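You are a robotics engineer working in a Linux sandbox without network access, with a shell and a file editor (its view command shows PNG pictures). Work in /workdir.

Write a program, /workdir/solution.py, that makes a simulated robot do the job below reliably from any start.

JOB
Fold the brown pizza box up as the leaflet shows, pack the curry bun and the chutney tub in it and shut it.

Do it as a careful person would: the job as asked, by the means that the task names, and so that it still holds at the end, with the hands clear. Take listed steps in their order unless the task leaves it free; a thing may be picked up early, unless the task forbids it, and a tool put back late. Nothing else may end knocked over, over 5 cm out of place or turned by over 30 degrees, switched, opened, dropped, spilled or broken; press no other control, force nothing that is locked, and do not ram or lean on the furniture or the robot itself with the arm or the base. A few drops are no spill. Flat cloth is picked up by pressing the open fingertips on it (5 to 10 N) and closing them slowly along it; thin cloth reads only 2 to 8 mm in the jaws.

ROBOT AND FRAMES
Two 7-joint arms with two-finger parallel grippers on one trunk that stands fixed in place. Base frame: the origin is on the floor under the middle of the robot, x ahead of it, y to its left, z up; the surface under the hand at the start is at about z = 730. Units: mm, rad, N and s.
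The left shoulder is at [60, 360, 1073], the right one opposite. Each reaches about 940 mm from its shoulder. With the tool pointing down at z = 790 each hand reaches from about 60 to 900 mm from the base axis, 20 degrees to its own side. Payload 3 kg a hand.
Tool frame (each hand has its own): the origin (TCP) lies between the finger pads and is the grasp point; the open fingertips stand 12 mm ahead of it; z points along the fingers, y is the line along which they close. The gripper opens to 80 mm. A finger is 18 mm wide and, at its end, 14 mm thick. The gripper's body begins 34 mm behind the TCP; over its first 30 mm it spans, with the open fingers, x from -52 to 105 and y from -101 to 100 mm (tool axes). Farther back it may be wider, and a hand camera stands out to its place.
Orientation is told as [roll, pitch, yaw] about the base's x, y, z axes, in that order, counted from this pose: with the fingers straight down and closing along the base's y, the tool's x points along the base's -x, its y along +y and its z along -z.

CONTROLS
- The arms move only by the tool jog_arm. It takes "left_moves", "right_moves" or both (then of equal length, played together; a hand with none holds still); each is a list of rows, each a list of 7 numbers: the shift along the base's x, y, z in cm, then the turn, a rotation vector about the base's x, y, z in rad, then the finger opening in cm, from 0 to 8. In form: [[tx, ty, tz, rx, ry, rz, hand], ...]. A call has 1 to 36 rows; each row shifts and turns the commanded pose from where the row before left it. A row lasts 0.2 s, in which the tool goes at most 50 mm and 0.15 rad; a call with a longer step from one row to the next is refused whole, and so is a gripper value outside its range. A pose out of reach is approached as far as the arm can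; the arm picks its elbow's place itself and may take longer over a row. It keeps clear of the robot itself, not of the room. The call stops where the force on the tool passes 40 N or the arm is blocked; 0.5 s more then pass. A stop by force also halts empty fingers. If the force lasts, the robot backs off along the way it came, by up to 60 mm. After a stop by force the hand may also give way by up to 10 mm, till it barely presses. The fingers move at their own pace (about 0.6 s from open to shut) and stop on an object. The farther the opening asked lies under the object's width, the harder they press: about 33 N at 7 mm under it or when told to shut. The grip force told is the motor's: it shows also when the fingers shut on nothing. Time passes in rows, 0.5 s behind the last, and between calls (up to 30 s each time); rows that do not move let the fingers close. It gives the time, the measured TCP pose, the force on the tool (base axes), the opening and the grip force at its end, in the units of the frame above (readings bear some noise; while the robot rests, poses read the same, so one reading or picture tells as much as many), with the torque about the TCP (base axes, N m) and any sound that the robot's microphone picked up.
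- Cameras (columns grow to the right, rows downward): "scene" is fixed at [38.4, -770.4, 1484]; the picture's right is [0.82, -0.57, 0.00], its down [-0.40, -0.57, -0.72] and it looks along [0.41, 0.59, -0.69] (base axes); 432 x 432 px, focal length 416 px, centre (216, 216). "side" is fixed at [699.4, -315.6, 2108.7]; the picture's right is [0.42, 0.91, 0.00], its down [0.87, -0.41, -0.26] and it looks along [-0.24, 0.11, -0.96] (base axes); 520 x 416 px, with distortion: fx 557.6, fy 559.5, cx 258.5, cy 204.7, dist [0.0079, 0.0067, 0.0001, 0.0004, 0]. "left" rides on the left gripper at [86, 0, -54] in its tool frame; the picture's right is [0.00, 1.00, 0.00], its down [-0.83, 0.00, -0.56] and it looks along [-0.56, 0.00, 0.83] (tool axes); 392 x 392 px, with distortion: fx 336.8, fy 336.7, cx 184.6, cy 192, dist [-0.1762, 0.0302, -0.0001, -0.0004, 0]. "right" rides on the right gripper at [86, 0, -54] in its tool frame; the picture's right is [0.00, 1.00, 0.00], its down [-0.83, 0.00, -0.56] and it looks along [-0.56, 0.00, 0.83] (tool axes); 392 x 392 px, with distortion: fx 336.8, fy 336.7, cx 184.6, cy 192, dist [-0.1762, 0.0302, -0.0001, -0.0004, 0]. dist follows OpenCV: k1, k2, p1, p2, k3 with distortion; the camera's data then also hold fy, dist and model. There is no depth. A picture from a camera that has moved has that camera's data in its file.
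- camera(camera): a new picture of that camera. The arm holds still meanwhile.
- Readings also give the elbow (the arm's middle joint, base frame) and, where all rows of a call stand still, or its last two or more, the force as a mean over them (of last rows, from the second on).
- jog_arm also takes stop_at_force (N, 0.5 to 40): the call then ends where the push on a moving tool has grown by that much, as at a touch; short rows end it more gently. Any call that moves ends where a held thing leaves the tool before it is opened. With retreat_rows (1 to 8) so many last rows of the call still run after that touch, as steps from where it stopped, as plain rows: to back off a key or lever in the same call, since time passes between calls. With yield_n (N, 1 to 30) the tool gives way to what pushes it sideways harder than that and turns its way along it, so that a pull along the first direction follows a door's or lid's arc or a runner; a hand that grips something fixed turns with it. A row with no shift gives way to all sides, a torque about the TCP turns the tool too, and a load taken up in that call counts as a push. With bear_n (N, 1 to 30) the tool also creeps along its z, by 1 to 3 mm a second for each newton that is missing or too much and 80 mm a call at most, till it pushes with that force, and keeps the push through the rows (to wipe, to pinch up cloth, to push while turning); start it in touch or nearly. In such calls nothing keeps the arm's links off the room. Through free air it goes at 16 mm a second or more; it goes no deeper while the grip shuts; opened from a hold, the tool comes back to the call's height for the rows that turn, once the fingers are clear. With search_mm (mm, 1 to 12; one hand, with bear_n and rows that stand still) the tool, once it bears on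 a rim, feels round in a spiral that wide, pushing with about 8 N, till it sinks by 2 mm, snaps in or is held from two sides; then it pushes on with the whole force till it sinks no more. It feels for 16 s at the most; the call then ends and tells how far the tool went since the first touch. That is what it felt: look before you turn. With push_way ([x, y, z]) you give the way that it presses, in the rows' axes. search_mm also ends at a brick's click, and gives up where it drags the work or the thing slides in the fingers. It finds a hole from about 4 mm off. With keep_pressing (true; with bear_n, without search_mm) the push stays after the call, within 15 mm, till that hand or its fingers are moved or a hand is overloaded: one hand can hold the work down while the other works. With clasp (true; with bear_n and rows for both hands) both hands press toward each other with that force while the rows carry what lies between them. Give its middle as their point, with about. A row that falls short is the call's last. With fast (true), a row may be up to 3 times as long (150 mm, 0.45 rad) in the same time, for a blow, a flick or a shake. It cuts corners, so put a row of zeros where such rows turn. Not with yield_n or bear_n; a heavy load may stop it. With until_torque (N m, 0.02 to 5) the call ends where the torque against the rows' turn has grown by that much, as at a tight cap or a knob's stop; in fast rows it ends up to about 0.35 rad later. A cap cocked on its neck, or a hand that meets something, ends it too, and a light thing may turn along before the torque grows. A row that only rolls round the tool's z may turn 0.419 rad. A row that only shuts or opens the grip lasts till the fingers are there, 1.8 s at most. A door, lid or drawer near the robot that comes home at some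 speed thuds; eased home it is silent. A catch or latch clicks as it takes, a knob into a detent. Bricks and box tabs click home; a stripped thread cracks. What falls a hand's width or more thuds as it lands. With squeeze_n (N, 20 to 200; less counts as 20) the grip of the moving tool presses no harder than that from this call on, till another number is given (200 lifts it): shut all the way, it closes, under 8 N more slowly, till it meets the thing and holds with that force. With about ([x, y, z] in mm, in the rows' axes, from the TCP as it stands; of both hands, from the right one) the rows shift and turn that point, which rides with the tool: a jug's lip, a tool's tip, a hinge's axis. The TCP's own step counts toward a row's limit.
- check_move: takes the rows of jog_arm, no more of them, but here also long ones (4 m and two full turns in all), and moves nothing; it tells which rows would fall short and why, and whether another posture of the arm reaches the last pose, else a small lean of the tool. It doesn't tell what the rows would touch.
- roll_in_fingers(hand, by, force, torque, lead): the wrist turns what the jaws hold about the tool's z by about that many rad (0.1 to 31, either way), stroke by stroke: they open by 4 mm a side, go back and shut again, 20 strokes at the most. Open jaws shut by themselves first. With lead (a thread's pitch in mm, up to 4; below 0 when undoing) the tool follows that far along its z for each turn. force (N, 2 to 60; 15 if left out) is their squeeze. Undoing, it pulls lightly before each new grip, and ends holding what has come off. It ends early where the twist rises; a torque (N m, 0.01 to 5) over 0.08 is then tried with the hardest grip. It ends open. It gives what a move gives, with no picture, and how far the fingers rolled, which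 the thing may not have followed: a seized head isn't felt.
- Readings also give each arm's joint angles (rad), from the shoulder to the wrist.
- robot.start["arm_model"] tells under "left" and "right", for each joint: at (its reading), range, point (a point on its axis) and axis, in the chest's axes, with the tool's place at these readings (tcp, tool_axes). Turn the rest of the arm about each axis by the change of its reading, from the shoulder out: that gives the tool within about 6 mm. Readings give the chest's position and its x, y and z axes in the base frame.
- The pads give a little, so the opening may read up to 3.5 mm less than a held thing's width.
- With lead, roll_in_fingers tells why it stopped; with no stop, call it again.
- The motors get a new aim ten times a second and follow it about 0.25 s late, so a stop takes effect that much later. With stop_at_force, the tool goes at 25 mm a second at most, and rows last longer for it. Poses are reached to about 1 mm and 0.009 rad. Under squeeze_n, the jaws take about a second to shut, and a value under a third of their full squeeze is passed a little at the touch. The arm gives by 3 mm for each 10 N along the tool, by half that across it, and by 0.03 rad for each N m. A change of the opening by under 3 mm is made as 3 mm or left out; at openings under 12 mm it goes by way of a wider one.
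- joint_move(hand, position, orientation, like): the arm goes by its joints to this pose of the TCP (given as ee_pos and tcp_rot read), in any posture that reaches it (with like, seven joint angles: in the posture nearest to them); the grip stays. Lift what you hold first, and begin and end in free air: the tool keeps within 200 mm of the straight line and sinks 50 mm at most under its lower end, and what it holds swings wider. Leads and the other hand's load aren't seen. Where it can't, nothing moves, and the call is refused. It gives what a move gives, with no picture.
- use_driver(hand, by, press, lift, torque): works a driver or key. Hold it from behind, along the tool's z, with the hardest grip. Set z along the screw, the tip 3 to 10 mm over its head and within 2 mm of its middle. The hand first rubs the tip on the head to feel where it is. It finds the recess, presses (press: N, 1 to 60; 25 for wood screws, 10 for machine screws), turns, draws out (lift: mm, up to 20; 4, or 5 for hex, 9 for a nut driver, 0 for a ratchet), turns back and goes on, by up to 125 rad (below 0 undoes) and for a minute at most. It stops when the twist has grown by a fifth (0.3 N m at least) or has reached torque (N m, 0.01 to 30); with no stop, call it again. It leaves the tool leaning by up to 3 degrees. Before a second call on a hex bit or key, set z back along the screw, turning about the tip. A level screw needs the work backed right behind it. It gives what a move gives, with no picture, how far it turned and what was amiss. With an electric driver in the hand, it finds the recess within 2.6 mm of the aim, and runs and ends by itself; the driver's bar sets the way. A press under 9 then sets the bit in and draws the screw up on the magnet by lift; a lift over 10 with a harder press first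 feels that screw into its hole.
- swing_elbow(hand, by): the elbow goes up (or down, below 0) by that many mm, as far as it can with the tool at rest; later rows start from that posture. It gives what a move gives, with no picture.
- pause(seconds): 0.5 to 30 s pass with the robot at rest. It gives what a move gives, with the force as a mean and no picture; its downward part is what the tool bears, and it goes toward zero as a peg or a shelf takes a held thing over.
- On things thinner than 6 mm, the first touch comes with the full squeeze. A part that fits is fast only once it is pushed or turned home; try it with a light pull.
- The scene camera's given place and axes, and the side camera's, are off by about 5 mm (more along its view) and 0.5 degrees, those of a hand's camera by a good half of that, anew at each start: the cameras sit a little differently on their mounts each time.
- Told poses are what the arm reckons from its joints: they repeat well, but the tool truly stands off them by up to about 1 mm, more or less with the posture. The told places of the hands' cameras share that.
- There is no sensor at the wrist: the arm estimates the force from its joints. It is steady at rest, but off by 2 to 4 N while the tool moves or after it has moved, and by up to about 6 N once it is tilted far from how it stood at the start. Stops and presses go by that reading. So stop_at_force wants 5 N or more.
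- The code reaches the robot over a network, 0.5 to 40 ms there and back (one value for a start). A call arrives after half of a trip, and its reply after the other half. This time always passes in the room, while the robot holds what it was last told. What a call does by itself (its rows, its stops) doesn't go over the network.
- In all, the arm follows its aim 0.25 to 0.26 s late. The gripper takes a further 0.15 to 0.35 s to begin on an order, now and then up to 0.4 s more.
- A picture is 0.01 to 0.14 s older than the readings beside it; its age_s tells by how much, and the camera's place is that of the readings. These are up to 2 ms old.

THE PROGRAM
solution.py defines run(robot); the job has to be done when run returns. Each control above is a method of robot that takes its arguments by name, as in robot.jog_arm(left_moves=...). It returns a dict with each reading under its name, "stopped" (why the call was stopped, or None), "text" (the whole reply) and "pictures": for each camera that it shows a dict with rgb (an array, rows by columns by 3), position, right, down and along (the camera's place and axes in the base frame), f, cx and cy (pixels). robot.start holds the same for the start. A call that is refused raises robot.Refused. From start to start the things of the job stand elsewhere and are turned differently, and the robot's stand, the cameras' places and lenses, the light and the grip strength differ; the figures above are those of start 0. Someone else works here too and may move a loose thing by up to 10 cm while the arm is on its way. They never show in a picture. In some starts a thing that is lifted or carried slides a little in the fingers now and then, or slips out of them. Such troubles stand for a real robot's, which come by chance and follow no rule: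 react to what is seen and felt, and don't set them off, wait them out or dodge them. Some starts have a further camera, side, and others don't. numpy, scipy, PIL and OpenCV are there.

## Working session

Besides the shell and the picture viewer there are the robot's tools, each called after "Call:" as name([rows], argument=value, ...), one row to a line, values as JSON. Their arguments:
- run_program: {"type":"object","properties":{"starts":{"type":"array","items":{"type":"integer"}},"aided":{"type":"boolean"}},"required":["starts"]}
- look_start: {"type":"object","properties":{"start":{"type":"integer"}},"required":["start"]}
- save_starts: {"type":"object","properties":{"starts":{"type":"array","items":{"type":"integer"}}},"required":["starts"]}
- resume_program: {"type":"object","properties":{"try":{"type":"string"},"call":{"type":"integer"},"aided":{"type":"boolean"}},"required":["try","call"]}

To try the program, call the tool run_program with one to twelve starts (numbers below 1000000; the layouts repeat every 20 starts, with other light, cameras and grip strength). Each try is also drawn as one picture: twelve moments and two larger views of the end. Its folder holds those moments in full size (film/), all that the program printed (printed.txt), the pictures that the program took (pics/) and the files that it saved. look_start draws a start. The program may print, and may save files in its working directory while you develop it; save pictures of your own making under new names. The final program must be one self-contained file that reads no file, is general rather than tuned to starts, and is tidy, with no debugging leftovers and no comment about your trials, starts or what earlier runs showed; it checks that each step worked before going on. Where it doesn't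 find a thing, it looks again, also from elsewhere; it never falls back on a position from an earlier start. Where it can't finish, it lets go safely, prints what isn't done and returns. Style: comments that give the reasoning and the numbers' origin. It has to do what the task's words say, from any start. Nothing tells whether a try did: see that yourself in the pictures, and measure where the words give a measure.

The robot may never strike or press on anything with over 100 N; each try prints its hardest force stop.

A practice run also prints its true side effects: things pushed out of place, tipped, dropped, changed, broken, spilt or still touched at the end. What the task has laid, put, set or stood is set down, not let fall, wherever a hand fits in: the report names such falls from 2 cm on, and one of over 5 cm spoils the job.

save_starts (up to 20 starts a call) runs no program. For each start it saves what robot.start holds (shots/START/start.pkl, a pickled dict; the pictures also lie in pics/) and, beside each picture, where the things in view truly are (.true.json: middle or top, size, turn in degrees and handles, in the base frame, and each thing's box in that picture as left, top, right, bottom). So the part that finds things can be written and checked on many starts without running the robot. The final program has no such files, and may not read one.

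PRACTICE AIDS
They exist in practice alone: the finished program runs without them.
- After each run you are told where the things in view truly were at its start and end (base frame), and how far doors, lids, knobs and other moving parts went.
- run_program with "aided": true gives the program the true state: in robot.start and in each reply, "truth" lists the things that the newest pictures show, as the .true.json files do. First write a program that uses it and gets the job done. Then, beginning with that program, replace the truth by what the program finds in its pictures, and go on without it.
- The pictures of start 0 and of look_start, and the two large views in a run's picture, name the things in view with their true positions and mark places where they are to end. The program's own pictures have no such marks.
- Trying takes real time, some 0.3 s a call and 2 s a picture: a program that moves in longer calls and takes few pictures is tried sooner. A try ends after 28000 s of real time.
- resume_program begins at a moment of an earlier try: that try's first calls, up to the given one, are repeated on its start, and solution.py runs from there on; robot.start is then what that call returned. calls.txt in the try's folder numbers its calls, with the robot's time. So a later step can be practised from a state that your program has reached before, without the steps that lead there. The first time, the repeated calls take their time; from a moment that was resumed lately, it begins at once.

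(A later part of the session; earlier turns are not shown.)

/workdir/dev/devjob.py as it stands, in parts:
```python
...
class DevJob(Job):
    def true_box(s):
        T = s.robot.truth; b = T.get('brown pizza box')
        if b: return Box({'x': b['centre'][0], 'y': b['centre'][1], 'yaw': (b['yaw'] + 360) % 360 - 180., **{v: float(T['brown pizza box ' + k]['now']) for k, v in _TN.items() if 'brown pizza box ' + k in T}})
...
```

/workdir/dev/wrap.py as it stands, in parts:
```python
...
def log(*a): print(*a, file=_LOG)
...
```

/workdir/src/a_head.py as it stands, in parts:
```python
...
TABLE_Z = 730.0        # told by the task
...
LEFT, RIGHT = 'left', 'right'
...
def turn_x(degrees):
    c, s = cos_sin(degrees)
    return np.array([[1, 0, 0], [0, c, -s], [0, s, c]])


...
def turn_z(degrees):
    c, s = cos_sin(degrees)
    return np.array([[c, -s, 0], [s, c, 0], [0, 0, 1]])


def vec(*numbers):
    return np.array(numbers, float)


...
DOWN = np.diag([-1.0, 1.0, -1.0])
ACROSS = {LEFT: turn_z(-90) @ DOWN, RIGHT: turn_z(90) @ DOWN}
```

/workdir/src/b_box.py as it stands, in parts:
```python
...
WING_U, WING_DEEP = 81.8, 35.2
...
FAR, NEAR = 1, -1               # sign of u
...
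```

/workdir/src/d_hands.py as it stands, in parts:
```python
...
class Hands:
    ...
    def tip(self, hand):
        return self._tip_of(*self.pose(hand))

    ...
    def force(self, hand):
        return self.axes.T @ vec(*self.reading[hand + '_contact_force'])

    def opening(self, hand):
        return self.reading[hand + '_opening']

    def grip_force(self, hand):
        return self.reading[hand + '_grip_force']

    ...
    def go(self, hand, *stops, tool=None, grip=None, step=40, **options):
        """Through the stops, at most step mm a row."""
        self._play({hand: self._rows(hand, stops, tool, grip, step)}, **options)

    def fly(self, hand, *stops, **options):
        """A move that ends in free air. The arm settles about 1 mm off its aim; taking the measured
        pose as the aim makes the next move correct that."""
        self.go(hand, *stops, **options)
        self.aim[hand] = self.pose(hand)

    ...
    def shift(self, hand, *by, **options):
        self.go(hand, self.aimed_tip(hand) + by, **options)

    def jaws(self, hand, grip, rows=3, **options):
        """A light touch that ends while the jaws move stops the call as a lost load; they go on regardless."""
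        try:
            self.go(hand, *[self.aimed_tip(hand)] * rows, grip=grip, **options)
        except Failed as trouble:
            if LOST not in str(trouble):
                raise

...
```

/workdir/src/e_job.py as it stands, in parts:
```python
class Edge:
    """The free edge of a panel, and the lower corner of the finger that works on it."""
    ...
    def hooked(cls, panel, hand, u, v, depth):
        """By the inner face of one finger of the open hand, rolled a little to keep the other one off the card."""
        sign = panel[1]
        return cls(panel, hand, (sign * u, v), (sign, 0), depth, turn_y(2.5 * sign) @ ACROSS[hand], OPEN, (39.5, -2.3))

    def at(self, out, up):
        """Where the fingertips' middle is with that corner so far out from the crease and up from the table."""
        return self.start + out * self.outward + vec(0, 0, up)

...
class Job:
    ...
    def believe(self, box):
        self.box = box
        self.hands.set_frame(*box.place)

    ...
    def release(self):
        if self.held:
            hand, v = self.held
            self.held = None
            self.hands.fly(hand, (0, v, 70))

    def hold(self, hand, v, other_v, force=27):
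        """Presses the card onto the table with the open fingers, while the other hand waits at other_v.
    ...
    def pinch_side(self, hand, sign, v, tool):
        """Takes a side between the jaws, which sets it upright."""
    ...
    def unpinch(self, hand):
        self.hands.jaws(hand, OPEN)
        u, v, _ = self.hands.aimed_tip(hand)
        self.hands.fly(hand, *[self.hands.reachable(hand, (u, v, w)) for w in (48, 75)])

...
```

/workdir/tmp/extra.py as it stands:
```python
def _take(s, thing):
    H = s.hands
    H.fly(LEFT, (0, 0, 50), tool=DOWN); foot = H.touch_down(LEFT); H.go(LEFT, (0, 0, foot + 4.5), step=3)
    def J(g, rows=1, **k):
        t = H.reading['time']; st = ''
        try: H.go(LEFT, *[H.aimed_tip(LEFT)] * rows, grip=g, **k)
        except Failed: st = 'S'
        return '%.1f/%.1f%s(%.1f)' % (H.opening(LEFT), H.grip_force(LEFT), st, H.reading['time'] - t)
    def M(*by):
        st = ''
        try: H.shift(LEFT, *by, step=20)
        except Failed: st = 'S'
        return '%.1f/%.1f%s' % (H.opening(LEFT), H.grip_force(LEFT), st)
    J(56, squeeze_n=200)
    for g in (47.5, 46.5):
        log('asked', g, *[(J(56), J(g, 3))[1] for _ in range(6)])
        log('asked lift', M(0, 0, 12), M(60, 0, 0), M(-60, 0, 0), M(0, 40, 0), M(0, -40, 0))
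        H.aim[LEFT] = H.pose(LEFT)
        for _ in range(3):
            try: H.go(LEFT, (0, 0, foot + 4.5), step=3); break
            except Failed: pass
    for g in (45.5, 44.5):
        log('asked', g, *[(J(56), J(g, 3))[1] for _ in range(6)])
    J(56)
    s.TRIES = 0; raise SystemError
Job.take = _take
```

View /workdir/tmp/a.png

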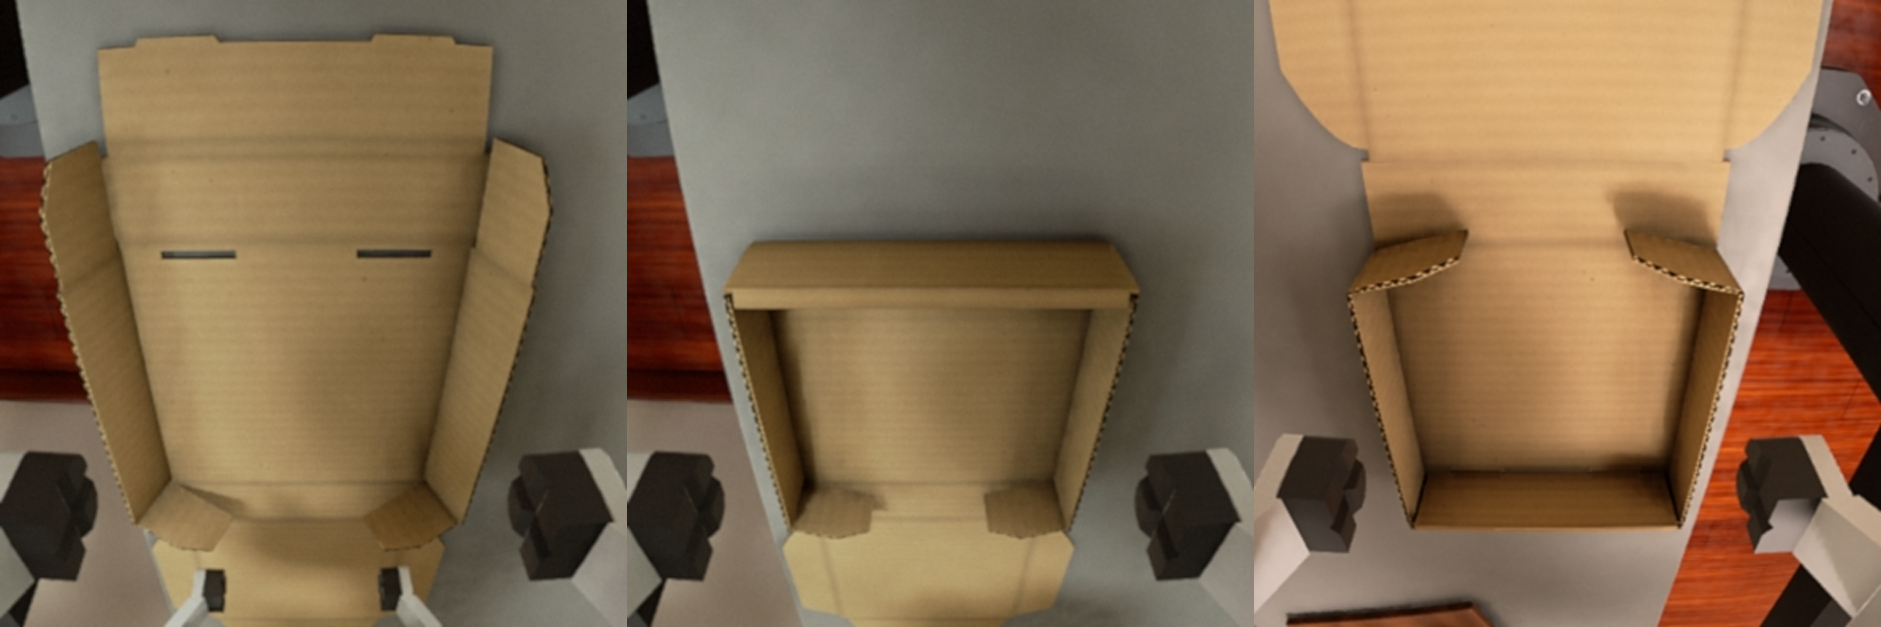

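```bash
cd /workdir; cat > tmp/lockbase.py <<'EOF'
def _tab(s, note=''):
    T = s.robot.truth; H = s.hands; a = [T['brown pizza box ' + k]['now'] for k in ('front wall', 'wall top', 'inner wall')]
    c = np.radians(np.cumsum(a)); L = np.array((43.1, 6.9, 44.3))
    log('  TAB', note, a, 'v %.2f w %.2f' % (91.6 + L @ np.cos(c), 1.5 + L @ np.sin(c)), 'tip', H.tip(LEFT), 'F', H.force(LEFT), 'g', H.opening(LEFT), H.grip_force(LEFT), 'CLICK' * ('click' in H.reading['text']))
def _pre(self):
    hands, leaning = self.hands, turn_x(15) @ ACROSS[RIGHT]
    self.release()
    self.pinch_side(RIGHT, FAR, -65, leaning)
    hands.shift(RIGHT, 0, 0, -7, step=2)
    hands.fly(LEFT, (0, 215, 110), (0, 215, 45), tool=DOWN, grip=30)
    roof = ((169, 50), (149, 62), (129, 72), (114, 76), (103, 71), (95, 64), (90, 57), (87, 52))
    hands.go(LEFT, *[(0, v, w) for v, w in roof], step=6)
    hands.shift(RIGHT, 0, 0, 7, step=3)
    self.unpinch(RIGHT)
    self.pinch_side(RIGHT, NEAR, -65, leaning)
    hands.go(LEFT, (0, 83, 45), (0, 81, 38), (0, 80, 30), (0, 80, 10), step=3)
    self.unpinch(RIGHT)
EOF
cat tmp/lockbase.py > tmp/extra.py; cat >> tmp/extra.py <<'EOF'
def _lock(s):
    H = s.hands; _pre(s); _tab(s, 'pre')
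    H.go(LEFT, (0, 80, 5.5), step=2); _tab(s, 'low')
    H.go(LEFT, *[(0, 85, 5.5)] * 8, grip=0, squeeze_n=200, step=2); _tab(s, 'shut')
    H.jaws(LEFT, 0, squeeze_n=20); _tab(s, 'sq20')
    for w in (3, 0.5, -2, -4.5):
        H.go(LEFT, (0, 85, w), step=1.5); _tab(s, f'down {w}')
        if H.force(LEFT)[2] > 27: break
    H.go(LEFT, (0, 85, 4.5), step=2); _tab(s, 'back')
    H.jaws(LEFT, 12.5); _tab(s, 'open 12.5')
    H.jaws(LEFT, 20); _tab(s, 'open 20')
    H.shift(LEFT, 0, 0, 60, step=20); _tab(s, 'up')
    H.fly(LEFT, (0, 88, 56), grip=0)
    for w in (46, 43, 40, 37):
        H.go(LEFT, (0, 88, w), step=2); _tab(s, f'press {w}')
    H.go(LEFT, (0, 88, 90)); _tab(s, 'end')
Job.lock_inner_wall = _lock
EOF
./mk trust=1 tries=1 run=062_start13 after=front_wall until=lock extra=tmp/extra.py
```

```text
resume 062_start13 call 139
```

Call:
resume_program(try="062_start13", call=139, aided=true)

```text
start 13: the program ran to its end; ended at 316 s after 33 calls; force stops 1, the hardest at 40 N; side effects: none; picture: runs/063_start13/film.png
truly, at the start (base frame, mm): brown pizza box middle [510.0, -41.0, 731.0], turned 143.0 degrees; curry bun middle [637.0, 252.0, 757.0], turned -70.0 degrees; brown pizza box inside top [509.0, -42.0, 733.0], turned 143.0 degrees; chutney tub middle [533.0, 215.0, 756.0], turned -70.0 degrees; brown pizza box left side middle [596.0, -106.0, 731.0], turned to 0.0 degrees (shut 90.0, open 0.0); brown pizza box left back ear middle [527.0, -196.0, 731.0], turned to 0.0 degrees (shut 90.0, open 0.0); pizza box leaflet middle [807.0, -156.0, 863.0], turned -87.0 degrees; brown pizza box left front ear middle [666.0, -15.0, 731.0], turned to -0.0 degrees (shut 90.0, open 0.0); brown pizza box back wall middle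 [441.0, -131.0, 731.0], turned to -0.0 degrees (shut 90.0, open 0.0); serving board middle [599.0, 238.0, 736.0], turned -70.0 degrees; brown pizza box front wall middle [579.0, 49.0, 731.0], turned to -0.0 degrees (shut 90.0, open 0.0); brown pizza box wall top middle [594.0, 69.0, 731.0], turned to -0.0 degrees (shut 90.0, open 0.0); brown pizza box right side middle [424.0, 25.0, 731.0], turned to 0.0 degrees (shut 90.0, open 0.0); brown pizza box inner wall middle [609.0, 88.0, 731.0], turned to 0.0 degrees (shut 90.0, open 0.0); brown pizza box left lid wing middle [452.0, -279.0, 731.0], turned to 0.0 degrees (shut 90.0, open 0.0); brown pizza box right back ear middle [356.0, -65.0, 731.0], turned to 0.0 degrees (shut 90.0, open 0.0)
truly, at the end (base frame, mm): brown pizza box middle [450.0, -133.0, 732.0], turned -179.0 degrees; curry bun middle [637.0, 252.0, 757.0], turned -70.0 degrees; brown pizza box inside top [450.0, -134.0, 733.0], turned -179.0 degrees; chutney tub middle [533.0, 215.0, 756.0], turned -70.0 degrees; brown pizza box wall top middle [448.0, -44.0, 775.0], turned to 83.2 degrees (shut 90.0, open 0.0); brown pizza box right back ear middle [388.0, -228.0, 753.0], turned to 75.5 degrees (shut 90.0, open 0.0); brown pizza box inner wall middle [448.0, -48.0, 754.0], turned to 95.8 degrees (shut 90.0, open 0.0); brown pizza box front wall middle [448.0, -41.0, 753.0], turned to 89.3 degrees (shut 90.0, open 0.0); brown pizza box right side middle [363.0, -134.0, 753.0], turned to 88.8 degrees (shut 90.0, open 0.0); brown pizza box right front ear middle [388.0, -45.0, 754.0], turned to 89.5 degrees (shut 90.0, open 0.0); brown pizza box left front ear middle [508.0, -43.0, 754.0], turned to 89.5 degrees (shut 90.0, open 0.0); brown pizza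 box back wall middle [452.0, -246.0, 732.0], turned to -0.0 degrees (shut 90.0, open 0.0); brown pizza box left side middle [537.0, -131.0, 753.0], turned to 88.8 degrees (shut 90.0, open 0.0); brown pizza box left back ear middle [515.0, -225.0, 753.0], turned to 76.0 degrees (shut 90.0, open 0.0); brown pizza box right lid wing middle [355.0, -359.0, 732.0], turned to 0.0 degrees (shut 90.0, open 0.0); brown pizza box lid middle [454.0, -354.0, 731.0], turned to 0.0 degrees (shut 90.0, open 0.0)
truly, parts that move: brown pizza box left side turns from 90 (shut) to 0 (open) degrees: 0 at the start, 0 to 117.7 on the way, 88.8 at the end; brown pizza box left back ear turns from 90 (shut) to 0 (open) degrees: 0 at the start, 0 to 152.8 on the way, 76 at the end; brown pizza box left front ear turns from 90 (shut) to 0 (open) degrees: -0 at the start, -0 to 108.5 on the way, 89.5 at the end; brown pizza box back wall turns from 90 (shut) to 0 (open) degrees: -0 at the start, -0.6 to 0.3 on the way, -0 at the end; brown pizza box front wall turns from 90 (shut) to 0 (open) degrees: -0 at the start, -0.1 to 98.3 on the way, 89.3 at the end; brown pizza box wall top turns from 90 (shut) to 0 (open) degrees: -0 at the start, -0 to 97.5 on the way, 83.2 at the end; brown pizza box right side turns from 90 (shut) to 0 (open) degrees: 0 at the start, 0 to 118.4 on the way, 88.8 at the end; brown pizza box inner wall turns from 90 (shut) to 0 (open) degrees: 0 at the start, 0 to 108.4 on the way, 95.8 at the end
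Not done: move the tray within reach; set the back ears; fold the near wing; fold the far wing; fold the flap; raise back wall and lid; pack the curry bun; pack the chutney tub; shut the box
```

```bash
cd /workdir; ./lg 063 "TAB|!!"
```

```text
  TAB pre [89.5, 96.1, 53.0] v 62.03 w 6.11 tip [ 0.9 80.  10.5] F [-1.   0.1  1.4] g 30.3 2.4 
  TAB low [89.4, 96.3, 52.7] v 61.97 w 6.18 tip [ 1.1 80.3  5.8] F [-1.3  1.2  3.7] g 30.6 3.1 
  TAB shut [89.9, 71.9, 108.4] v 85.28 w 2.46 tip [ 0.8 85.   5. ] F [-0.4  0.6 -0.2] g 9.2 28.7 
  TAB sq20 [89.9, 71.8, 108.3] v 85.12 w 2.47 tip [ 0.8 85.   5. ] F [-0.4  0.8 -0.3] g 9.2 18.1 
  TAB down 3 [89.9, 71.8, 108.3] v 85.12 w 2.47 tip [ 0.9 84.9  5. ] F [-1.3  1.9  4.5] g 9.2 17.8 
  TAB down 0.5 [89.9, 71.9, 108.3] v 85.20 w 2.46 tip [ 1.  84.7  5. ] F [-2.5  3.7  9.5] g 9.2 17.9 
  TAB down -2 [89.9, 72.7, 107.5] v 85.17 w 2.36 tip [ 1.2 84.2  4.9] F [-4.2  5.9 16.2] g 9.2 17.2 
  TAB down -4.5 [89.9, 76.4, 104.0] v 85.20 w 1.93 tip [ 1.4 84.   4.4] F [-3.   5.3 19.6] g 9.2 17.9 
  TAB back [89.6, 77.6, 102.9] v 85.25 w 1.83 tip [ 1.1 84.1  4.4] F [-0.1  0.3  0.2] g 9.2 18.0 
  TAB open 12.5 [89.5, 77.5, 101.4] v 84.02 w 1.87 tip [ 1.8 84.8  4.3] F [ 0.3 -0.1 -0.7] g 12.2 0.0 
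  TAB open 20 [89.5, 77.5, 101.4] v 84.02 w 1.87 tip [ 1.9 84.8  4.4] F [ 0.3 -0.2 -0.7] g 20.1 0.1 
  TAB up [89.5, 77.5, 101.4] v 84.02 w 1.87 tip [ 1.1 85.1 64.6] F [ 1.1  0.9 -2.9] g 20.1 0.0 
  TAB press 46 [89.5, 78.5, 100.4] v 83.99 w 1.75 tip [ 0.3 87.7 47.3] F [-2.5  1.3  3.1] g 0.0 2.1 
  TAB press 43 [89.4, 80.9, 98.0] v 83.94 w 1.48 tip [ 0.4 87.6 46.9] F [-2.4  1.6  9.9] g 0.0 2.6 CLICK
  TAB press 40 [90.0, 80.9, 98.0] v 83.94 w 1.40 tip [ 0.3 87.2 46.8] F [-3.4  2.4 14.7] g 0.0 2.4 
  TAB press 37 [90.6, 82.7, 96.3] v 83.99 w 1.10 tip [ 0.5 86.4 46.5] F [-6.1  3.7 21.9] g 0.0 2.4 
  TAB end [89.3, 83.2, 95.8] v 83.97 w 1.22 tip [-0.3 88.  89.2] F [-1.1  0.6 -2.3] g 0.0 2.4 
```

```bash
cd /workdir; ./lg 062_start13 | sed -n '/== fold the near side/,/== fold the back ears/p' | grep -v "let_go\|posture\|go_home" | cut -c1-170 | head -70
```

```text
== fold the near side up t=17 elbows [array([ 324.,  397., 1262.]), array([ 176., -652., 1161.])]
[15] fly_both L(-0.7 130.0 170.2) F(-0 0 -1) R(-1.2 -54.8 89.8) F(-0 -1 0)
    fit 0.97 0.1s err(-1.6 1.7 -0.2)
[18] hold R(0.8 -55.0 11.8) F(0 -2 2)
[19] hold R(0.5 -55.1 2.6) F(0 -6 19)
[20] hold R(0.5 -55.1 2.6) F(1 -8 26)
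[21] pry L(-97.6 57.0 10.6) F(-2 1 0) R(0.4 -54.8 2.6) F(-0 -7 27)
[22] pry L(-95.5 58.5 2.5) F(-2 1 5) R(0.5 -54.7 2.6) F(1 -7 26)
[23] pry L(-83.3 60.2 2.1) F(-21 4 9) R(2.6 -54.4 2.7) F(6 -4 25) box<513 -42 731 -38/0>
[24] pry L(-67.0 58.6 29.8) F(-1 0 -1) R(3.4 -53.8 2.8) F(7 -2 25)
[25] pry L(-94.9 58.8 82.5) F(-2 0 -4) R(3.1 -53.7 2.8) F(6 -2 25)
[26] look_from L(1.3 129.5 170.3) F(-1 0 -2) R(3.0 -53.6 2.8) F(6 -2 25)
    fit 0.98 0.1s err(-1.5 1.6 0.3) Rs -0/0
[28] pry L(-97.1 58.6 9.6) F(-0 -0 -1) R(-0.2 -54.4 2.8) F(5 -2 25)
[29] pry L(-95.7 57.7 2.4) F(-1 0 5) R(-0.1 -54.4 2.6) F(6 -1 24)
[30] pry L(-82.4 59.6 2.2) F(-20 4 9) R(1.5 -54.8 2.7) F(9 -2 23) box<516 -46 731 -40/0>
[31] pry L(-67.4 59.6 30.9) F(-0 0 -2) Rs=13 STOP stopped in row 7 (right hand): the force on the tool passed its limit at 40 N (the readings are from after the
!! fold the near side up Failed('stopped in row 7 (right hand): the force on the tool passed its limit at 40 N (the readings are from after the stop); the commanded pose 
[40] fly_both L(0.9 150.4 240.4) F(-1 0 -1) R(-1.2 -230.1 240.0) F(0 -0 -1)
    fit 0.93 0.2s err(-1.6 0.5 0.2)
[43] fly_both L(-0.2 130.1 170.3) F(0 1 -2) R(1.0 -55.7 89.7) F(-1 -0 1)
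    fit 0.93 0.2s err(-1.1 1.0 0.3)
[46] hold R(0.3 -53.7 12.0) F(-2 1 -1)
[47] hold R(0.6 -55.2 2.5) F(1 -4 19)
[48] hold R(0.5 -55.2 2.4) F(2 -6 27)
[49] bend L(-97.4 58.4 8.9) F(-0 -1 0) R(0.5 -54.9 2.4) F(2 -6 26)
[50] bend L(-28.4 58.0 33.7) F(-7 0 2) R(1.3 -54.0 2.5) F(3 -3 26) Rs=118 box<517 -47 731 -42/0>
[51] wait R(1.4 -53.8 2.5) F(3 -3 25)
[52] bend L(-86.5 58.0 87.1) F(-2 0 -2) R(1.3 -53.7 2.5) F(3 -2 25) Rs=70
[53] look_from L(-79.2 129.8 171.8) F(-0 1 -2) R(1.3 -53.7 2.5) F(3 -2 25)
    fit 0.97 0.2s err(-1.1 0.8 0.7) Rs 66/70
== move the blank to free room t=102 elbows [array([ 259.,  423., 1324.]), array([ 349., -494., 1144.])]
[55] release R(0.6 -55.9 69.8) F(1 -1 -1)
[56] move_box R(470.5 -529.0 171.1) F(0 1 1)
[57] look_from L(-0.2 60.4 169.1) F(-2 2 -2) leaf<807 -156 863 -87/0>
    fit 0.95 0.1s err(-1.5 1.3 0.7)
[59] pinch_side L(-91.4 0.1 13.8) F(-1 -0 -1)
[60] pinch_side L(-86.5 0.3 9.3) F(-1 1 -1)
[61] pinch_side L(-86.5 0.4 9.3) F(-1 1 -2) g2.7/29.1N Rs=90
[62] move_box L(364.4 -134.6 9.5) F(-0 2 -2) g2.7/29.2N box<451 -136 732 0/0>
[63] unpinch L(-85.8 0.3 9.4) F(-0 1 -2) Rs=70
[64] unpinch L(-86.1 0.6 75.5) F(0 1 -2)
[65] fly_both L(-0.7 109.3 169.4) F(-0 -1 -1) R(0.1 -130.0 169.8) F(0 -1 2)
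    fit 0.89 0.2s err(-0.3 1.6 0.1)
== fold the far side up t=121 elbows [array([ 259.,  346., 1331.]), array([ 163., -627., 1231.])]
[68] fly_both L(0.6 130.8 170.0) F(0 1 -2) R(0.1 -55.1 90.0) F(-1 2 -1)
    fit 0.91 0.2s err(-0.4 2.3 0.1)
[71] hold R(-0.2 -54.5 12.4) F(-2 0 1)
[72] hold R(-0.1 -55.3 2.9) F(-4 -5 24)
[73] hold R(-0.1 -55.3 2.8) F(-5 -6 27)
[74] pry L(96.5 57.2 11.1) F(-1 1 -0) R(-0.0 -55.2 2.8) F(-5 -6 27)
[75] pry L(96.9 58.4 2.7) F(-3 3 4) R(-0.0 -55.2 2.8) F(-4 -5 27)
[76] pry L(86.1 61.0 2.4) F(15 3 1) R(-1.7 -54.3 2.7) F(-8 -4 26) box<449 -135 731 1/0>
[77] pry L(67.6 58.6 29.4) F(-0 1 -2) R(-1.9 -53.9 2.6) F(-7 -2 25) Ls=6
[78] pry L(96.3 59.2 81.9) F(0 0 -3) R(-1.6 -53.8 2.6) F(-6 -2 25)
[79] look_from L(0.8 130.6 169.4) F(-1 -1 -0) R(-1.4 -53.6 2.6) F(-6 -2 26)
    fit 0.87 0.2s err(-0.6 2.0 0.1) Ls 6/6
[81] bend L(97.6 58.0 10.3) F(-1 0 -1) R(-0.2 -55.4 2.7) F(-6 -1 26)
[82] bend L(30.7 58.0 34.0) F(4 2 5) R(-0.6 -54.5 2.8) F(-7 -1 25) Ls=118 box<448 -133 731 1/0>
[83] wait R(-0.6 -54.6 2.8) F(-7 -1 25)
[84] bend L(86.4 57.7 86.7) F(0 -0 -3) R(-0.3 -54.6 2.8) F(-6 -2 24) Ls=70
[85] look_from L(79.6 130.0 170.7) F(-0 -1 -1) R(-0.2 -54.6 2.8) F(-6 -2 25)
    fit 0.93 0.2s err(-0.7 1.8 0.4) Ls 66/70
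== fold the back ears in t=171 elbows [array([ 281.,  353., 1313.]), array([ 291., -571., 1166.])]
```

```bash
cd /workdir; ./lg 062_start13 | sed -n '/== fold the near wing/,$p' | grep -v "let_go\|posture\|go_home" | cut -c1-150 | head -42; echo; ./lg 062_start1 | sed -n '/== fold the near wing/,$p' | grep -E "pry|fit|!!|==" | grep -vE "L\(-8[0-9]|R\(8[0-9]" | cut -c1-150 | head -50
```

```text
== fold the near wing t=350 elbows [array([ 339.,  277., 1221.]), array([ 163., -612., 1254.])]
[185] release L(0.5 54.9 70.0) F(-2 0 -2) Ls=75 Rs=73 Lfe=74 Rfe=76 fw=47 wt=48 iw=56 box<451 -119 732 2/0>
[186] fly_both L(0.4 -120.0 169.9) F(-1 0 -1) R(0.4 -298.2 90.3) F(0 1 2)
    fit 0.91 0.5s err(-2.2 1.1 -0.1) Rs 79/73 Lfe 90/74 Rfe 90/76 fw 90/47 wt 82/48 iw 98/56
[189] hold R(-0.4 -296.8 12.1) F(-1 1 2)
[190] hold R(0.5 -298.0 2.7) F(-5 -3 21)
[191] hold R(0.5 -298.0 2.6) F(-6 -3 26)
[192] pry L(-84.6 -187.1 11.3) F(-1 -0 -1) R(0.5 -298.1 2.6) F(-5 -3 27)
[193] pry L(-84.2 -187.4 2.4) F(-1 0 3) R(0.6 -298.1 2.6) F(-5 -3 26)
[194] pry L(-73.9 -187.8 2.2) F(-16 6 5) R(2.0 -298.3 2.7) F(-1 -4 24) box<454 -119 732 1/0>
[195] pry L(-57.5 -187.3 24.2) F(-0 0 -0) R(3.7 -298.1 2.6) F(5 -3 25) box<461 -119 732 0/0>
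[196] pry L(-84.2 -186.1 82.4) F(-1 0 -2) R(3.7 -298.1 2.6) F(4 -3 26)
[197] look_from L(-0.5 -120.2 170.0) F(1 -1 -2) R(3.6 -298.0 2.6) F(4 -3 26)
    fit 0.83 0.3s err(-3.3 1.5 1.1) Lfe 90/73 Rfe 90/76 fw 90/46 wt 82/48 iw 98/55 Rw 2/0
[199] pry L(-84.7 -187.4 10.0) F(-1 1 -0) R(-0.2 -298.3 2.6) F(4 -3 26)
[200] pry L(-83.5 -187.1 2.4) F(-0 2 3) R(-0.2 -298.2 2.6) F(4 -3 26)
[201] pry L(-74.5 -187.7 2.2) F(-19 8 6) R(0.1 -298.7 2.6) F(6 -4 25)
[202] pry L(-56.6 -187.4 23.8) F(0 0 -2) R(0.7 -298.9 2.8) F(6 -3 26) box<474 -121 732 -2/0>
[203] pry L(-83.4 -186.9 83.4) F(-1 0 -2) R(0.6 -298.9 2.8) F(6 -3 25)
[204] look_from L(0.2 -120.2 170.5) F(1 0 -2) R(0.4 -298.8 2.8) F(5 -4 26)
    fit 0.92 0.3s err(-2.2 1.2 0.6) Lfe 90/72 Rfe 90/75 fw 90/46 wt 82/48 iw 98/55 Rw 2/0
[206] pry L(-84.0 -186.7 11.1) F(-1 1 -0) R(-0.9 -296.6 2.8) F(6 -3 26)
[207] pry L(-84.1 -187.7 2.3) F(-1 3 6) R(-0.9 -296.5 2.8) F(6 -3 26)
[208] pry L(-75.9 -188.3 2.2) F(-20 9 9) R(-1.0 -296.7 2.8) F(7 -3 25)
[209] pry L(-58.0 -187.6 22.7) F(-1 -0 -4) R(-0.5 -297.1 2.8) F(7 -4 26) box<486 -124 732 -4/0>
[210] pry L(-83.3 -187.3 81.5) F(0 0 -2) R(-0.7 -297.0 2.8) F(7 -3 25)
[211] look_from L(0.2 -120.3 169.4) F(-1 1 -1) R(-0.8 -296.9 2.8) F(6 -4 26)
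    fit 0.91 0.3s err(-0.9 1.7 -0.1) Lfe 90/72 Rfe 90/75 Rbe 91/98 fw 90/46 wt 82/48 iw 98/55 Rw 2/0
[213] pry L(-85.1 -187.5 10.5) F(1 1 -0) R(-1.5 -295.1 2.8) F(6 -3 26)
[214] pry L(-83.5 -187.0 2.8) F(1 3 5) R(-1.5 -295.1 2.8) F(7 -3 25)
[215] pry L(-74.0 -187.6 2.5) F(-21 7 6) R(-0.8 -295.7 2.8) F(9 -4 25) box<491 -125 732 -5/0>
[216] pry L(-55.4 -186.9 23.1) F(0 1 -2) R(-1.0 -295.6 2.7) F(7 -5 27) box<503 -129 732 -7/0>
[217] pry L(-83.0 -186.7 81.4) F(0 1 -2) R(-1.1 -295.5 2.7) F(6 -5 26)
[218] look_from L(-0.3 -120.5 169.4) F(-2 -0 -2) R(-1.3 -295.5 2.7) F(5 -6 27)
    fit 0.91 0.3s err(-0.7 2.3 -0.2) Lfe 90/72 Rfe 90/75 Rbe 90/98 fw 90/45 wt 82/48 iw 98/55 Rw 3/0
!! fold the near wing Failed('its edge does not come off the table')
[228] fly_both L(-0.6 149.5 240.0) F(-1 0 -1) R(-0.4 -230.1 239.8) F(-0 -0 -1)
    fit 0.78 0.5s err(-0.6 0.8 -0.1) Lfe 90/72 Rfe 89/75 Rbe 92/98 fw 82/45 wt 82/47 iw 98/55
[231] fly_both L(0.3 -120.0 170.0) F(-1 -0 -2) R(0.6 -297.8 89.9) F(-2 -1 0)
    fit 0.97 0.5s err(-1.8 0.4 0.0) Lfe 90/72 Rfe 89/75 fw 82/45 wt 82/47 iw 98/55
[234] hold R(-0.5 -298.0 11.6) F(-0 -0 1)
[235] hold R(-0.0 -297.9 2.8) F(-6 -4 21)

== fold the near wing t=320 elbows [array([ 335.,  268., 1223.]), array([ 144., -555., 1321.])]
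    fit 0.88 0.4s err(0.5 -0.3 0.3) Lfe 90/73 Rfe 90/75 Lbe 103/96 Rbe 105/98 fw 90/47 wt 82/48 iw 98/55
[171] pry L(-74.1 -188.0 1.9) F(-17 4 7) R(2.2 -298.9 2.9) F(4 -3 23) box<455 -125 732 1/0>
[172] pry L(-57.1 -187.1 23.6) F(-2 -1 0) R(3.4 -298.2 3.1) F(7 -2 22) box<463 -126 732 0/0>
    fit 0.79 0.2s err(0.6 0.3 -0.1) Lfe 90/72 Rfe 90/74 Lbe 103/96 Rbe 104/98 fw 90/46 wt 82/48 iw 98/55 Rw 2/0
[178] pry L(-74.5 -187.6 2.1) F(-21 7 10) R(-1.1 -298.8 3.0) F(10 -4 20) box<469 -127 731 -1/0>
[179] pry L(-56.5 -186.7 23.2) F(-3 -0 1) R(-1.7 -298.2 2.9) F(8 -3 22) box<480 -129 732 -4/0>
    fit 0.78 0.3s err(-0.1 0.3 -0.1) Lfe 90/72 Rfe 90/74 Lbe 103/96 fw 90/46 wt 82/48 iw 98/55 Rw -1/0
[185] pry L(-75.7 -188.3 2.0) F(-21 7 10) R(-1.8 -296.5 3.1) F(9 -4 21) box<483 -130 731 -4/0>
[186] pry L(-57.7 -186.9 23.6) F(-2 -1 1) R(-1.9 -296.0 3.0) F(8 -2 22) box<492 -132 732 -6/0>
    fit 0.80 0.3s err(-0.0 1.0 0.7) Lfe 90/72 Rfe 90/73 Lbe 103/96 fw 90/45 wt 82/48 iw 98/55 Rw 3/2
[192] pry L(-73.2 -188.0 1.8) F(-24 9 10) R(-2.3 -295.7 2.9) F(11 -4 21) box<500 -135 732 -7/0>
[193] pry L(-63.1 -185.4 20.4) F(-14 9 2) R(-2.1 -295.9 2.9) F(11 -5 21) Rw=33 box<513 -139 732 -9/0>
    fit 0.80 0.3s err(0.6 0.5 0.0) Lfe 90/72 Rfe 90/73 fw 90/45 wt 82/48 iw 98/55 Rw 11/11
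    fit 0.83 0.4s err(0.3 -0.9 -0.1) Lfe 90/72 Rfe 90/73 fw 90/45 wt 82/48 iw 98/55 Rw 87/99
== fold the far wing t=409 elbows [array([ 295.,  202., 1236.]), array([ 166., -622., 1237.])]
    fit 0.93 0.5s err(-0.3 -1.2 -0.0) Lfe 90/72 Rfe 90/73 fw 90/45 wt 82/48 iw 98/55
[214] pry L(-0.3 -168.3 3.1) F(-11 7 29) R(72.9 -282.1 2.7) F(23 -4 2) g80.1/1.4N box<517 -142 732 -11/0>
[215] pry L(0.4 -168.8 2.9) F(-8 3 26) R(58.4 -278.4 23.7) F(-0 -0 0)
    fit 0.99 0.2s err(-0.5 -0.2 -0.1) Lfe 90/72 Rfe 90/73 fw 90/45 wt 82/48 iw 98/55 Lw -1/0
[221] pry L(-1.5 -165.9 3.1) F(-12 5 27) R(70.8 -280.5 2.9) F(21 -3 1) g80.1/1.3N box<519 -143 732 -13/0>
[222] pry L(-0.6 -165.9 2.9) F(-9 1 25) R(56.7 -277.6 24.1) F(2 0 -2)
    fit 0.98 0.2s err(-0.3 -0.5 -0.3) Lfe 90/72 Rfe 90/73 fw 90/45 wt 82/48 iw 98/55 Lw 0/0
[228] pry L(0.1 -165.6 2.8) F(-12 4 28) R(72.8 -279.8 2.5) F(20 -4 4) g80.1/1.3N box<521 -143 732 -13/0>
[229] pry L(0.8 -166.1 2.9) F(-9 0 27) R(57.7 -278.2 24.1) F(0 0 -2)
    fit 0.98 0.2s err(0.2 0.3 -0.3) Lfe 90/72 Rfe 90/73 fw 90/45 wt 82/48 iw 98/55 Lw -0/0
[235] pry L(-0.6 -165.5 2.8) F(-13 3 29) R(71.3 -280.2 2.1) F(20 -2 2) g80.1/1.6N box<523 -143 732 -15/0>
[236] pry L(0.9 -166.0 2.8) F(-9 -0 26) R(56.5 -278.2 22.7) F(3 1 -1) Lw=11 box<525 -144 732 -15/0>
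    fit 0.97 0.3s err(0.4 -0.4 0.3) Lfe 90/72 Rfe 90/73 fw 90/45 wt 82/48 iw 98/55 Lw 10/11
!! fold the far wing Failed('its edge does not come off the table')
    fit 0.82 0.5s err(0.8 -0.1 0.4) Lfe 90/72 Rfe 90/73 fw 82/45 wt 82/47 iw 98/55
    fit 0.91 0.4s err(0.4 -0.7 0.5) Lfe 90/72 Rfe 90/73 fw 82/45 wt 82/47 iw 98/55
    fit 0.94 0.4s err(1.4 -0.9 -0.2) Lfe 90/72 Rfe 90/73 fw 82/45 wt 82/47 iw 98/55 Lw 87/91 Rw 93/99
== fold the flap t=525 elbows [array([ 269.,  109., 1056.]), array([  79., -677., 1149.])]
    fit 0.91 0.5s err(0.4 0.1 -0.0) Lfe 90/72 Rfe 90/73 fw 82/45 wt 82/47 iw 98/55
!! fold the flap Failed('left hand out of reach, approached as far as the arm can: row 1 (row 1: the arm is stretched; short by 4.0 mm and 0.0 rad)')
    fit 0.75 0.6s err(0.4 0.7 -0.1) Lfe 89/72 Rfe 90/73 fw 78/45 wt 82/47 iw 98/55
    fit 0.91 0.5s err(0.1 0.1 0.0) Lfe 89/72 Rfe 90/73 fw 78/45 wt 82/47 iw 98/55
!! fold the flap Failed('left hand out of reach, approached as far as the arm can: row 7 (row 7: the arm is stretched; short by 3.0 mm and 0.0 rad)')
    fit 0.64 0.6s err(-0.0 0.6 -0.0) Lfe 89/72 Rfe 90/73 fw 73/45 wt 80/47 iw 98/55
    fit 0.90 0.5s err(0.6 -0.1 -0.1) Lfe 89/72 Rfe 90/73 fw 73/45 wt 80/47 iw 98/55
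!! fold the flap Failed('left hand out of reach, approached as far as the arm can: row 1 (row 1: the arm is stretched; short by 4.0 mm and 0.0 rad)')
```

```bash
cd /workdir; cat > tmp/bitebase.py <<'EOF'
def _st(s, edge, note=''):
    H = s.hands; T = s.true_box(); h = edge.hand
    c = H.tip(h) - edge.at(0, 0)
    turn = turn_z(T['yaw']); p = H.axes.T @ (turn @ (edge.start * [0, 1, 0] + edge.outward * 117) + vec(T['x'], T['y'], TABLE_Z) - H.origin)
    return '%s out %.1f up %.1f v %.1f F%s ang %.1f yaw %.1f' % (note, c @ edge.outward, c[2], H.tip(h)[1], H.force(h).round(), T[edge.panel], T['yaw'] - s.box['yaw']) + ' edge %.1f' % (p @ edge.outward - 117)
def _sync(s):
    s.believe(s.true_box())
EOF
cat tmp/bitebase.py > tmp/extra.py; cat >> tmp/extra.py <<'EOF'
def _wing(s, sign):
    H = s.hands; s.hold(RIGHT, -298, -120)
    edge = Edge.hooked(('wing', sign), LEFT, WING_U, -187, WING_DEEP); d = edge.depth; hand = LEFT
    for rep in range(2):
        _sync(s)
        H.fly(hand, edge.at(d + 7, 30), edge.at(d + 7, 8), tool=edge.tool, grip=edge.grip, step=30)
        H.go(hand, edge.at(d + 6, 2.5), *[edge.at(d + 6, up) for up in np.arange(1.6, -2.1, -0.9)], step=3); log('S', _st(s, edge, 'down'))
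        level = vec(0, 0, np.clip(H.tip(hand)[2] - edge.at(0, 0)[2], -1, 1))
        for o, up in ([(6, 0.8), (0, 0.8), (-3.5, 0.8), (-3.5, -2.5), (-8, -2.5), (-12, -2.5), (-12, -1), (-12, 0.5), (-12, 2), (-12, 3.5), (-12, 5), (-12, 7), (-13, 10), (-14, 14)] if rep == 0 else
                      [(6, 0.8), (2, 0), (0, -0.5), (-2, -0.5), (-4, -0.5), (-6, -0.5), (-6, 0.5), (-6, 1.5), (-6, 2.5), (-6, 3.5), (-6, 5), (-7, 8), (-8, 12)]):
            H.go(hand, edge.at(d + o, up) + level, step=2.5); log('S', _st(s, edge, f'aim {o} {up}:'))
        H.go(hand, edge.at(d + 6, 30), step=20)
Job.fold_wing = _wing
EOF
./mk trust=1 tries=1 run=062_start13 after=set_the_back until=near_wing extra=tmp/extra.py
```

```text
resume 062_start13 call 184
```

Call:
resume_program(try="062_start13", call=184, aided=true)

```text
start 13: the program ran to its end; ended at 379 s after 27 calls; force stops 1, the hardest at 40 N; side effects: none; picture: runs/064_start13/film.png
truly, at the start (base frame, mm): brown pizza box middle [510.0, -41.0, 731.0], turned 143.0 degrees; curry bun middle [637.0, 252.0, 757.0], turned -70.0 degrees; brown pizza box inside top [509.0, -42.0, 733.0], turned 143.0 degrees; chutney tub middle [533.0, 215.0, 756.0], turned -70.0 degrees; brown pizza box left side middle [596.0, -106.0, 731.0], turned to 0.0 degrees (shut 90.0, open 0.0); brown pizza box left back ear middle [527.0, -196.0, 731.0], turned to 0.0 degrees (shut 90.0, open 0.0); pizza box leaflet middle [807.0, -156.0, 863.0], turned -87.0 degrees; brown pizza box left front ear middle [666.0, -15.0, 731.0], turned to -0.0 degrees (shut 90.0, open 0.0); brown pizza box back wall middle [441.0, -131.0, 731.0], turned to -0.0 degrees (shut 90.0, open 0.0); serving board middle [599.0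, 238.0, 736.0], turned -70.0 degrees; brown pizza box front wall middle [579.0, 49.0, 731.0], turned to -0.0 degrees (shut 90.0, open 0.0); brown pizza box wall top middle [594.0, 69.0, 731.0], turned to -0.0 degrees (shut 90.0, open 0.0); brown pizza box right side middle [424.0, 25.0, 731.0], turned to 0.0 degrees (shut 90.0, open 0.0); brown pizza box inner wall middle [609.0, 88.0, 731.0], turned to 0.0 degrees (shut 90.0, open 0.0); brown pizza box left lid wing middle [452.0, -279.0, 731.0], turned to 0.0 degrees (shut 90.0, open 0.0); brown pizza box right back ear middle [356.0, -65.0, 731.0], turned to 0.0 degrees (shut 90.0, open 0.0)
truly, at the end (base frame, mm): brown pizza box middle [463.0, -119.0, 732.0], turned 180.0 degrees; curry bun middle [637.0, 252.0, 757.0], turned -70.0 degrees; brown pizza box inside top [463.0, -121.0, 733.0], turned 180.0 degrees; chutney tub middle [533.0, 215.0, 756.0], turned -70.0 degrees; brown pizza box lid flap middle [462.0, -444.0, 732.0], turned to 0.9 degrees (shut 90.0, open 0.0); brown pizza box right lid wing middle [364.0, -343.0, 732.0], turned to 0.1 degrees (shut 90.0, open 0.0); brown pizza box right back ear middle [393.0, -204.0, 759.0], turned to 97.6 degrees (shut 90.0, open 0.0); brown pizza box lid middle [463.0, -341.0, 731.0], turned to 0.0 degrees (shut 90.0, open 0.0); brown pizza box back wall middle [463.0, -233.0, 732.0], turned to -0.0 degrees (shut 90.0, open 0.0); brown pizza box left lid wing middle [561.0, -344.0, 732.0], turned to 0.1 degrees (shut 90.0, open 0.0); brown pizza box left back ear middle [532.0, -205.0, 759.0], turned to 96.7 degrees (shut 90.0, open 0.0); brown pizza box right side middle [370.0, -119.0, 752.0], turned to 72.3 degrees (shut 90.0, open 0.0); brown pizza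 box left side middle [555.0, -120.0, 752.0], turned to 74.7 degrees (shut 90.0, open 0.0); brown pizza box right front ear middle [395.0, -24.0, 760.0], turned to 75.5 degrees (shut 90.0, open 0.0); brown pizza box inner wall middle [463.0, -17.0, 780.0], turned to 55.4 degrees (shut 90.0, open 0.0); brown pizza box front wall middle [463.0, -13.0, 747.0], turned to 46.0 degrees (shut 90.0, open 0.0)
truly, parts that move: brown pizza box left side turns from 90 (shut) to 0 (open) degrees: 0 at the start, 0 to 90 on the way, 74.7 at the end; brown pizza box left back ear turns from 90 (shut) to 0 (open) degrees: 0 at the start, 0 to 164.2 on the way, 96.7 at the end; brown pizza box left front ear turns from 90 (shut) to 0 (open) degrees: -0 at the start, -0 to 90.2 on the way, 73.5 at the end; brown pizza box back wall turns from 90 (shut) to 0 (open) degrees: -0 at the start, -0.5 to 0.3 on the way, -0 at the end; brown pizza box front wall turns from 90 (shut) to 0 (open) degrees: -0 at the start, -0 to 90.7 on the way, 46 at the end; brown pizza box wall top turns from 90 (shut) to 0 (open) degrees: -0 at the start, -0 to 97.5 on the way, 47.6 at the end; brown pizza box right side turns from 90 (shut) to 0 (open) degrees: 0 at the start, 0 to 90 on the way, 72.3 at the end; brown pizza box inner wall turns from 90 (shut) to 0 (open) degrees: 0 at the start, 0 to 108.4 on the way, 55.4 at the end
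Could not fold the near wing: stopped in row 2 (right hand): the force on the tool passed its limit at 40 N (the readings are from after the stop); the commanded pose is now the measured one
Not done: fold the near wing; fold the far wing; fold the flap; raise back wall and lid; pack the curry bun; pack the chutney tub; shut the box
```

```bash
cd /workdir; ./lg 064 "^S|!!"
```

```text
S down out 41.5 up 0.1 v -187.1 F[-1.  2.  4.] ang 0.1 yaw 0.0 edge 0.0
S aim 6 0.8: out 41.6 up 0.5 v -186.9 F[-1.  1. -1.] ang 0.1 yaw 0.0 edge 0.0
S aim 0 0.8: out 36.9 up 1.4 v -187.3 F[-4.  0. -2.] ang 0.1 yaw 0.0 edge 0.0
S aim -3.5 0.8: out 35.5 up 0.8 v -187.2 F[-8.  3. -2.] ang 0.1 yaw -1.0 edge 2.2
S aim -3.5 -2.5: out 35.8 up 0.2 v -187.6 F[-8.  3.  3.] ang 0.1 yaw -1.0 edge 2.2
S aim -8 -2.5: out 35.3 up -0.1 v -187.8 F[-14.   5.   5.] ang 0.1 yaw -1.0 edge 1.2
S aim -12 -2.5: out 33.2 up 0.0 v -188.1 F[-19.   6.   6.] ang 0.2 yaw -1.0 edge -1.8
S aim -12 -1: out 32.9 up 0.1 v -188.0 F[-17.   5.   3.] ang 0.2 yaw -1.0 edge -1.8
S aim -12 0.5: out 32.0 up 0.1 v -187.5 F[-16.   4.   1.] ang 0.3 yaw -1.0 edge -3.7
S aim -12 2: out 30.3 up 0.5 v -187.0 F[-14.   4.  -2.] ang 0.7 yaw -2.0 edge -3.5
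S aim -12 3.5: out 30.3 up 1.4 v -186.9 F[-13.   3.  -3.] ang 2.2 yaw -2.0 edge -3.5
S aim -12 5: out 29.9 up 2.1 v -186.7 F[-12.   3.  -3.] ang 3.4 yaw -2.0 edge -4.5
S aim -12 7: out 29.7 up 3.9 v -186.5 F[-11.   4.  -4.] ang 5.9 yaw -2.0 edge -4.5
S aim -13 10: out 28.8 up 6.8 v -186.6 F[-12.   3.  -5.] ang 9.8 yaw -2.0 edge -5.5
!! fold the near wing Failed('stopped in row 2 (right hand): the force on the tool passed its limit at 40 N (the readings are from after the stop); the commanded pose is now the measured one')
```

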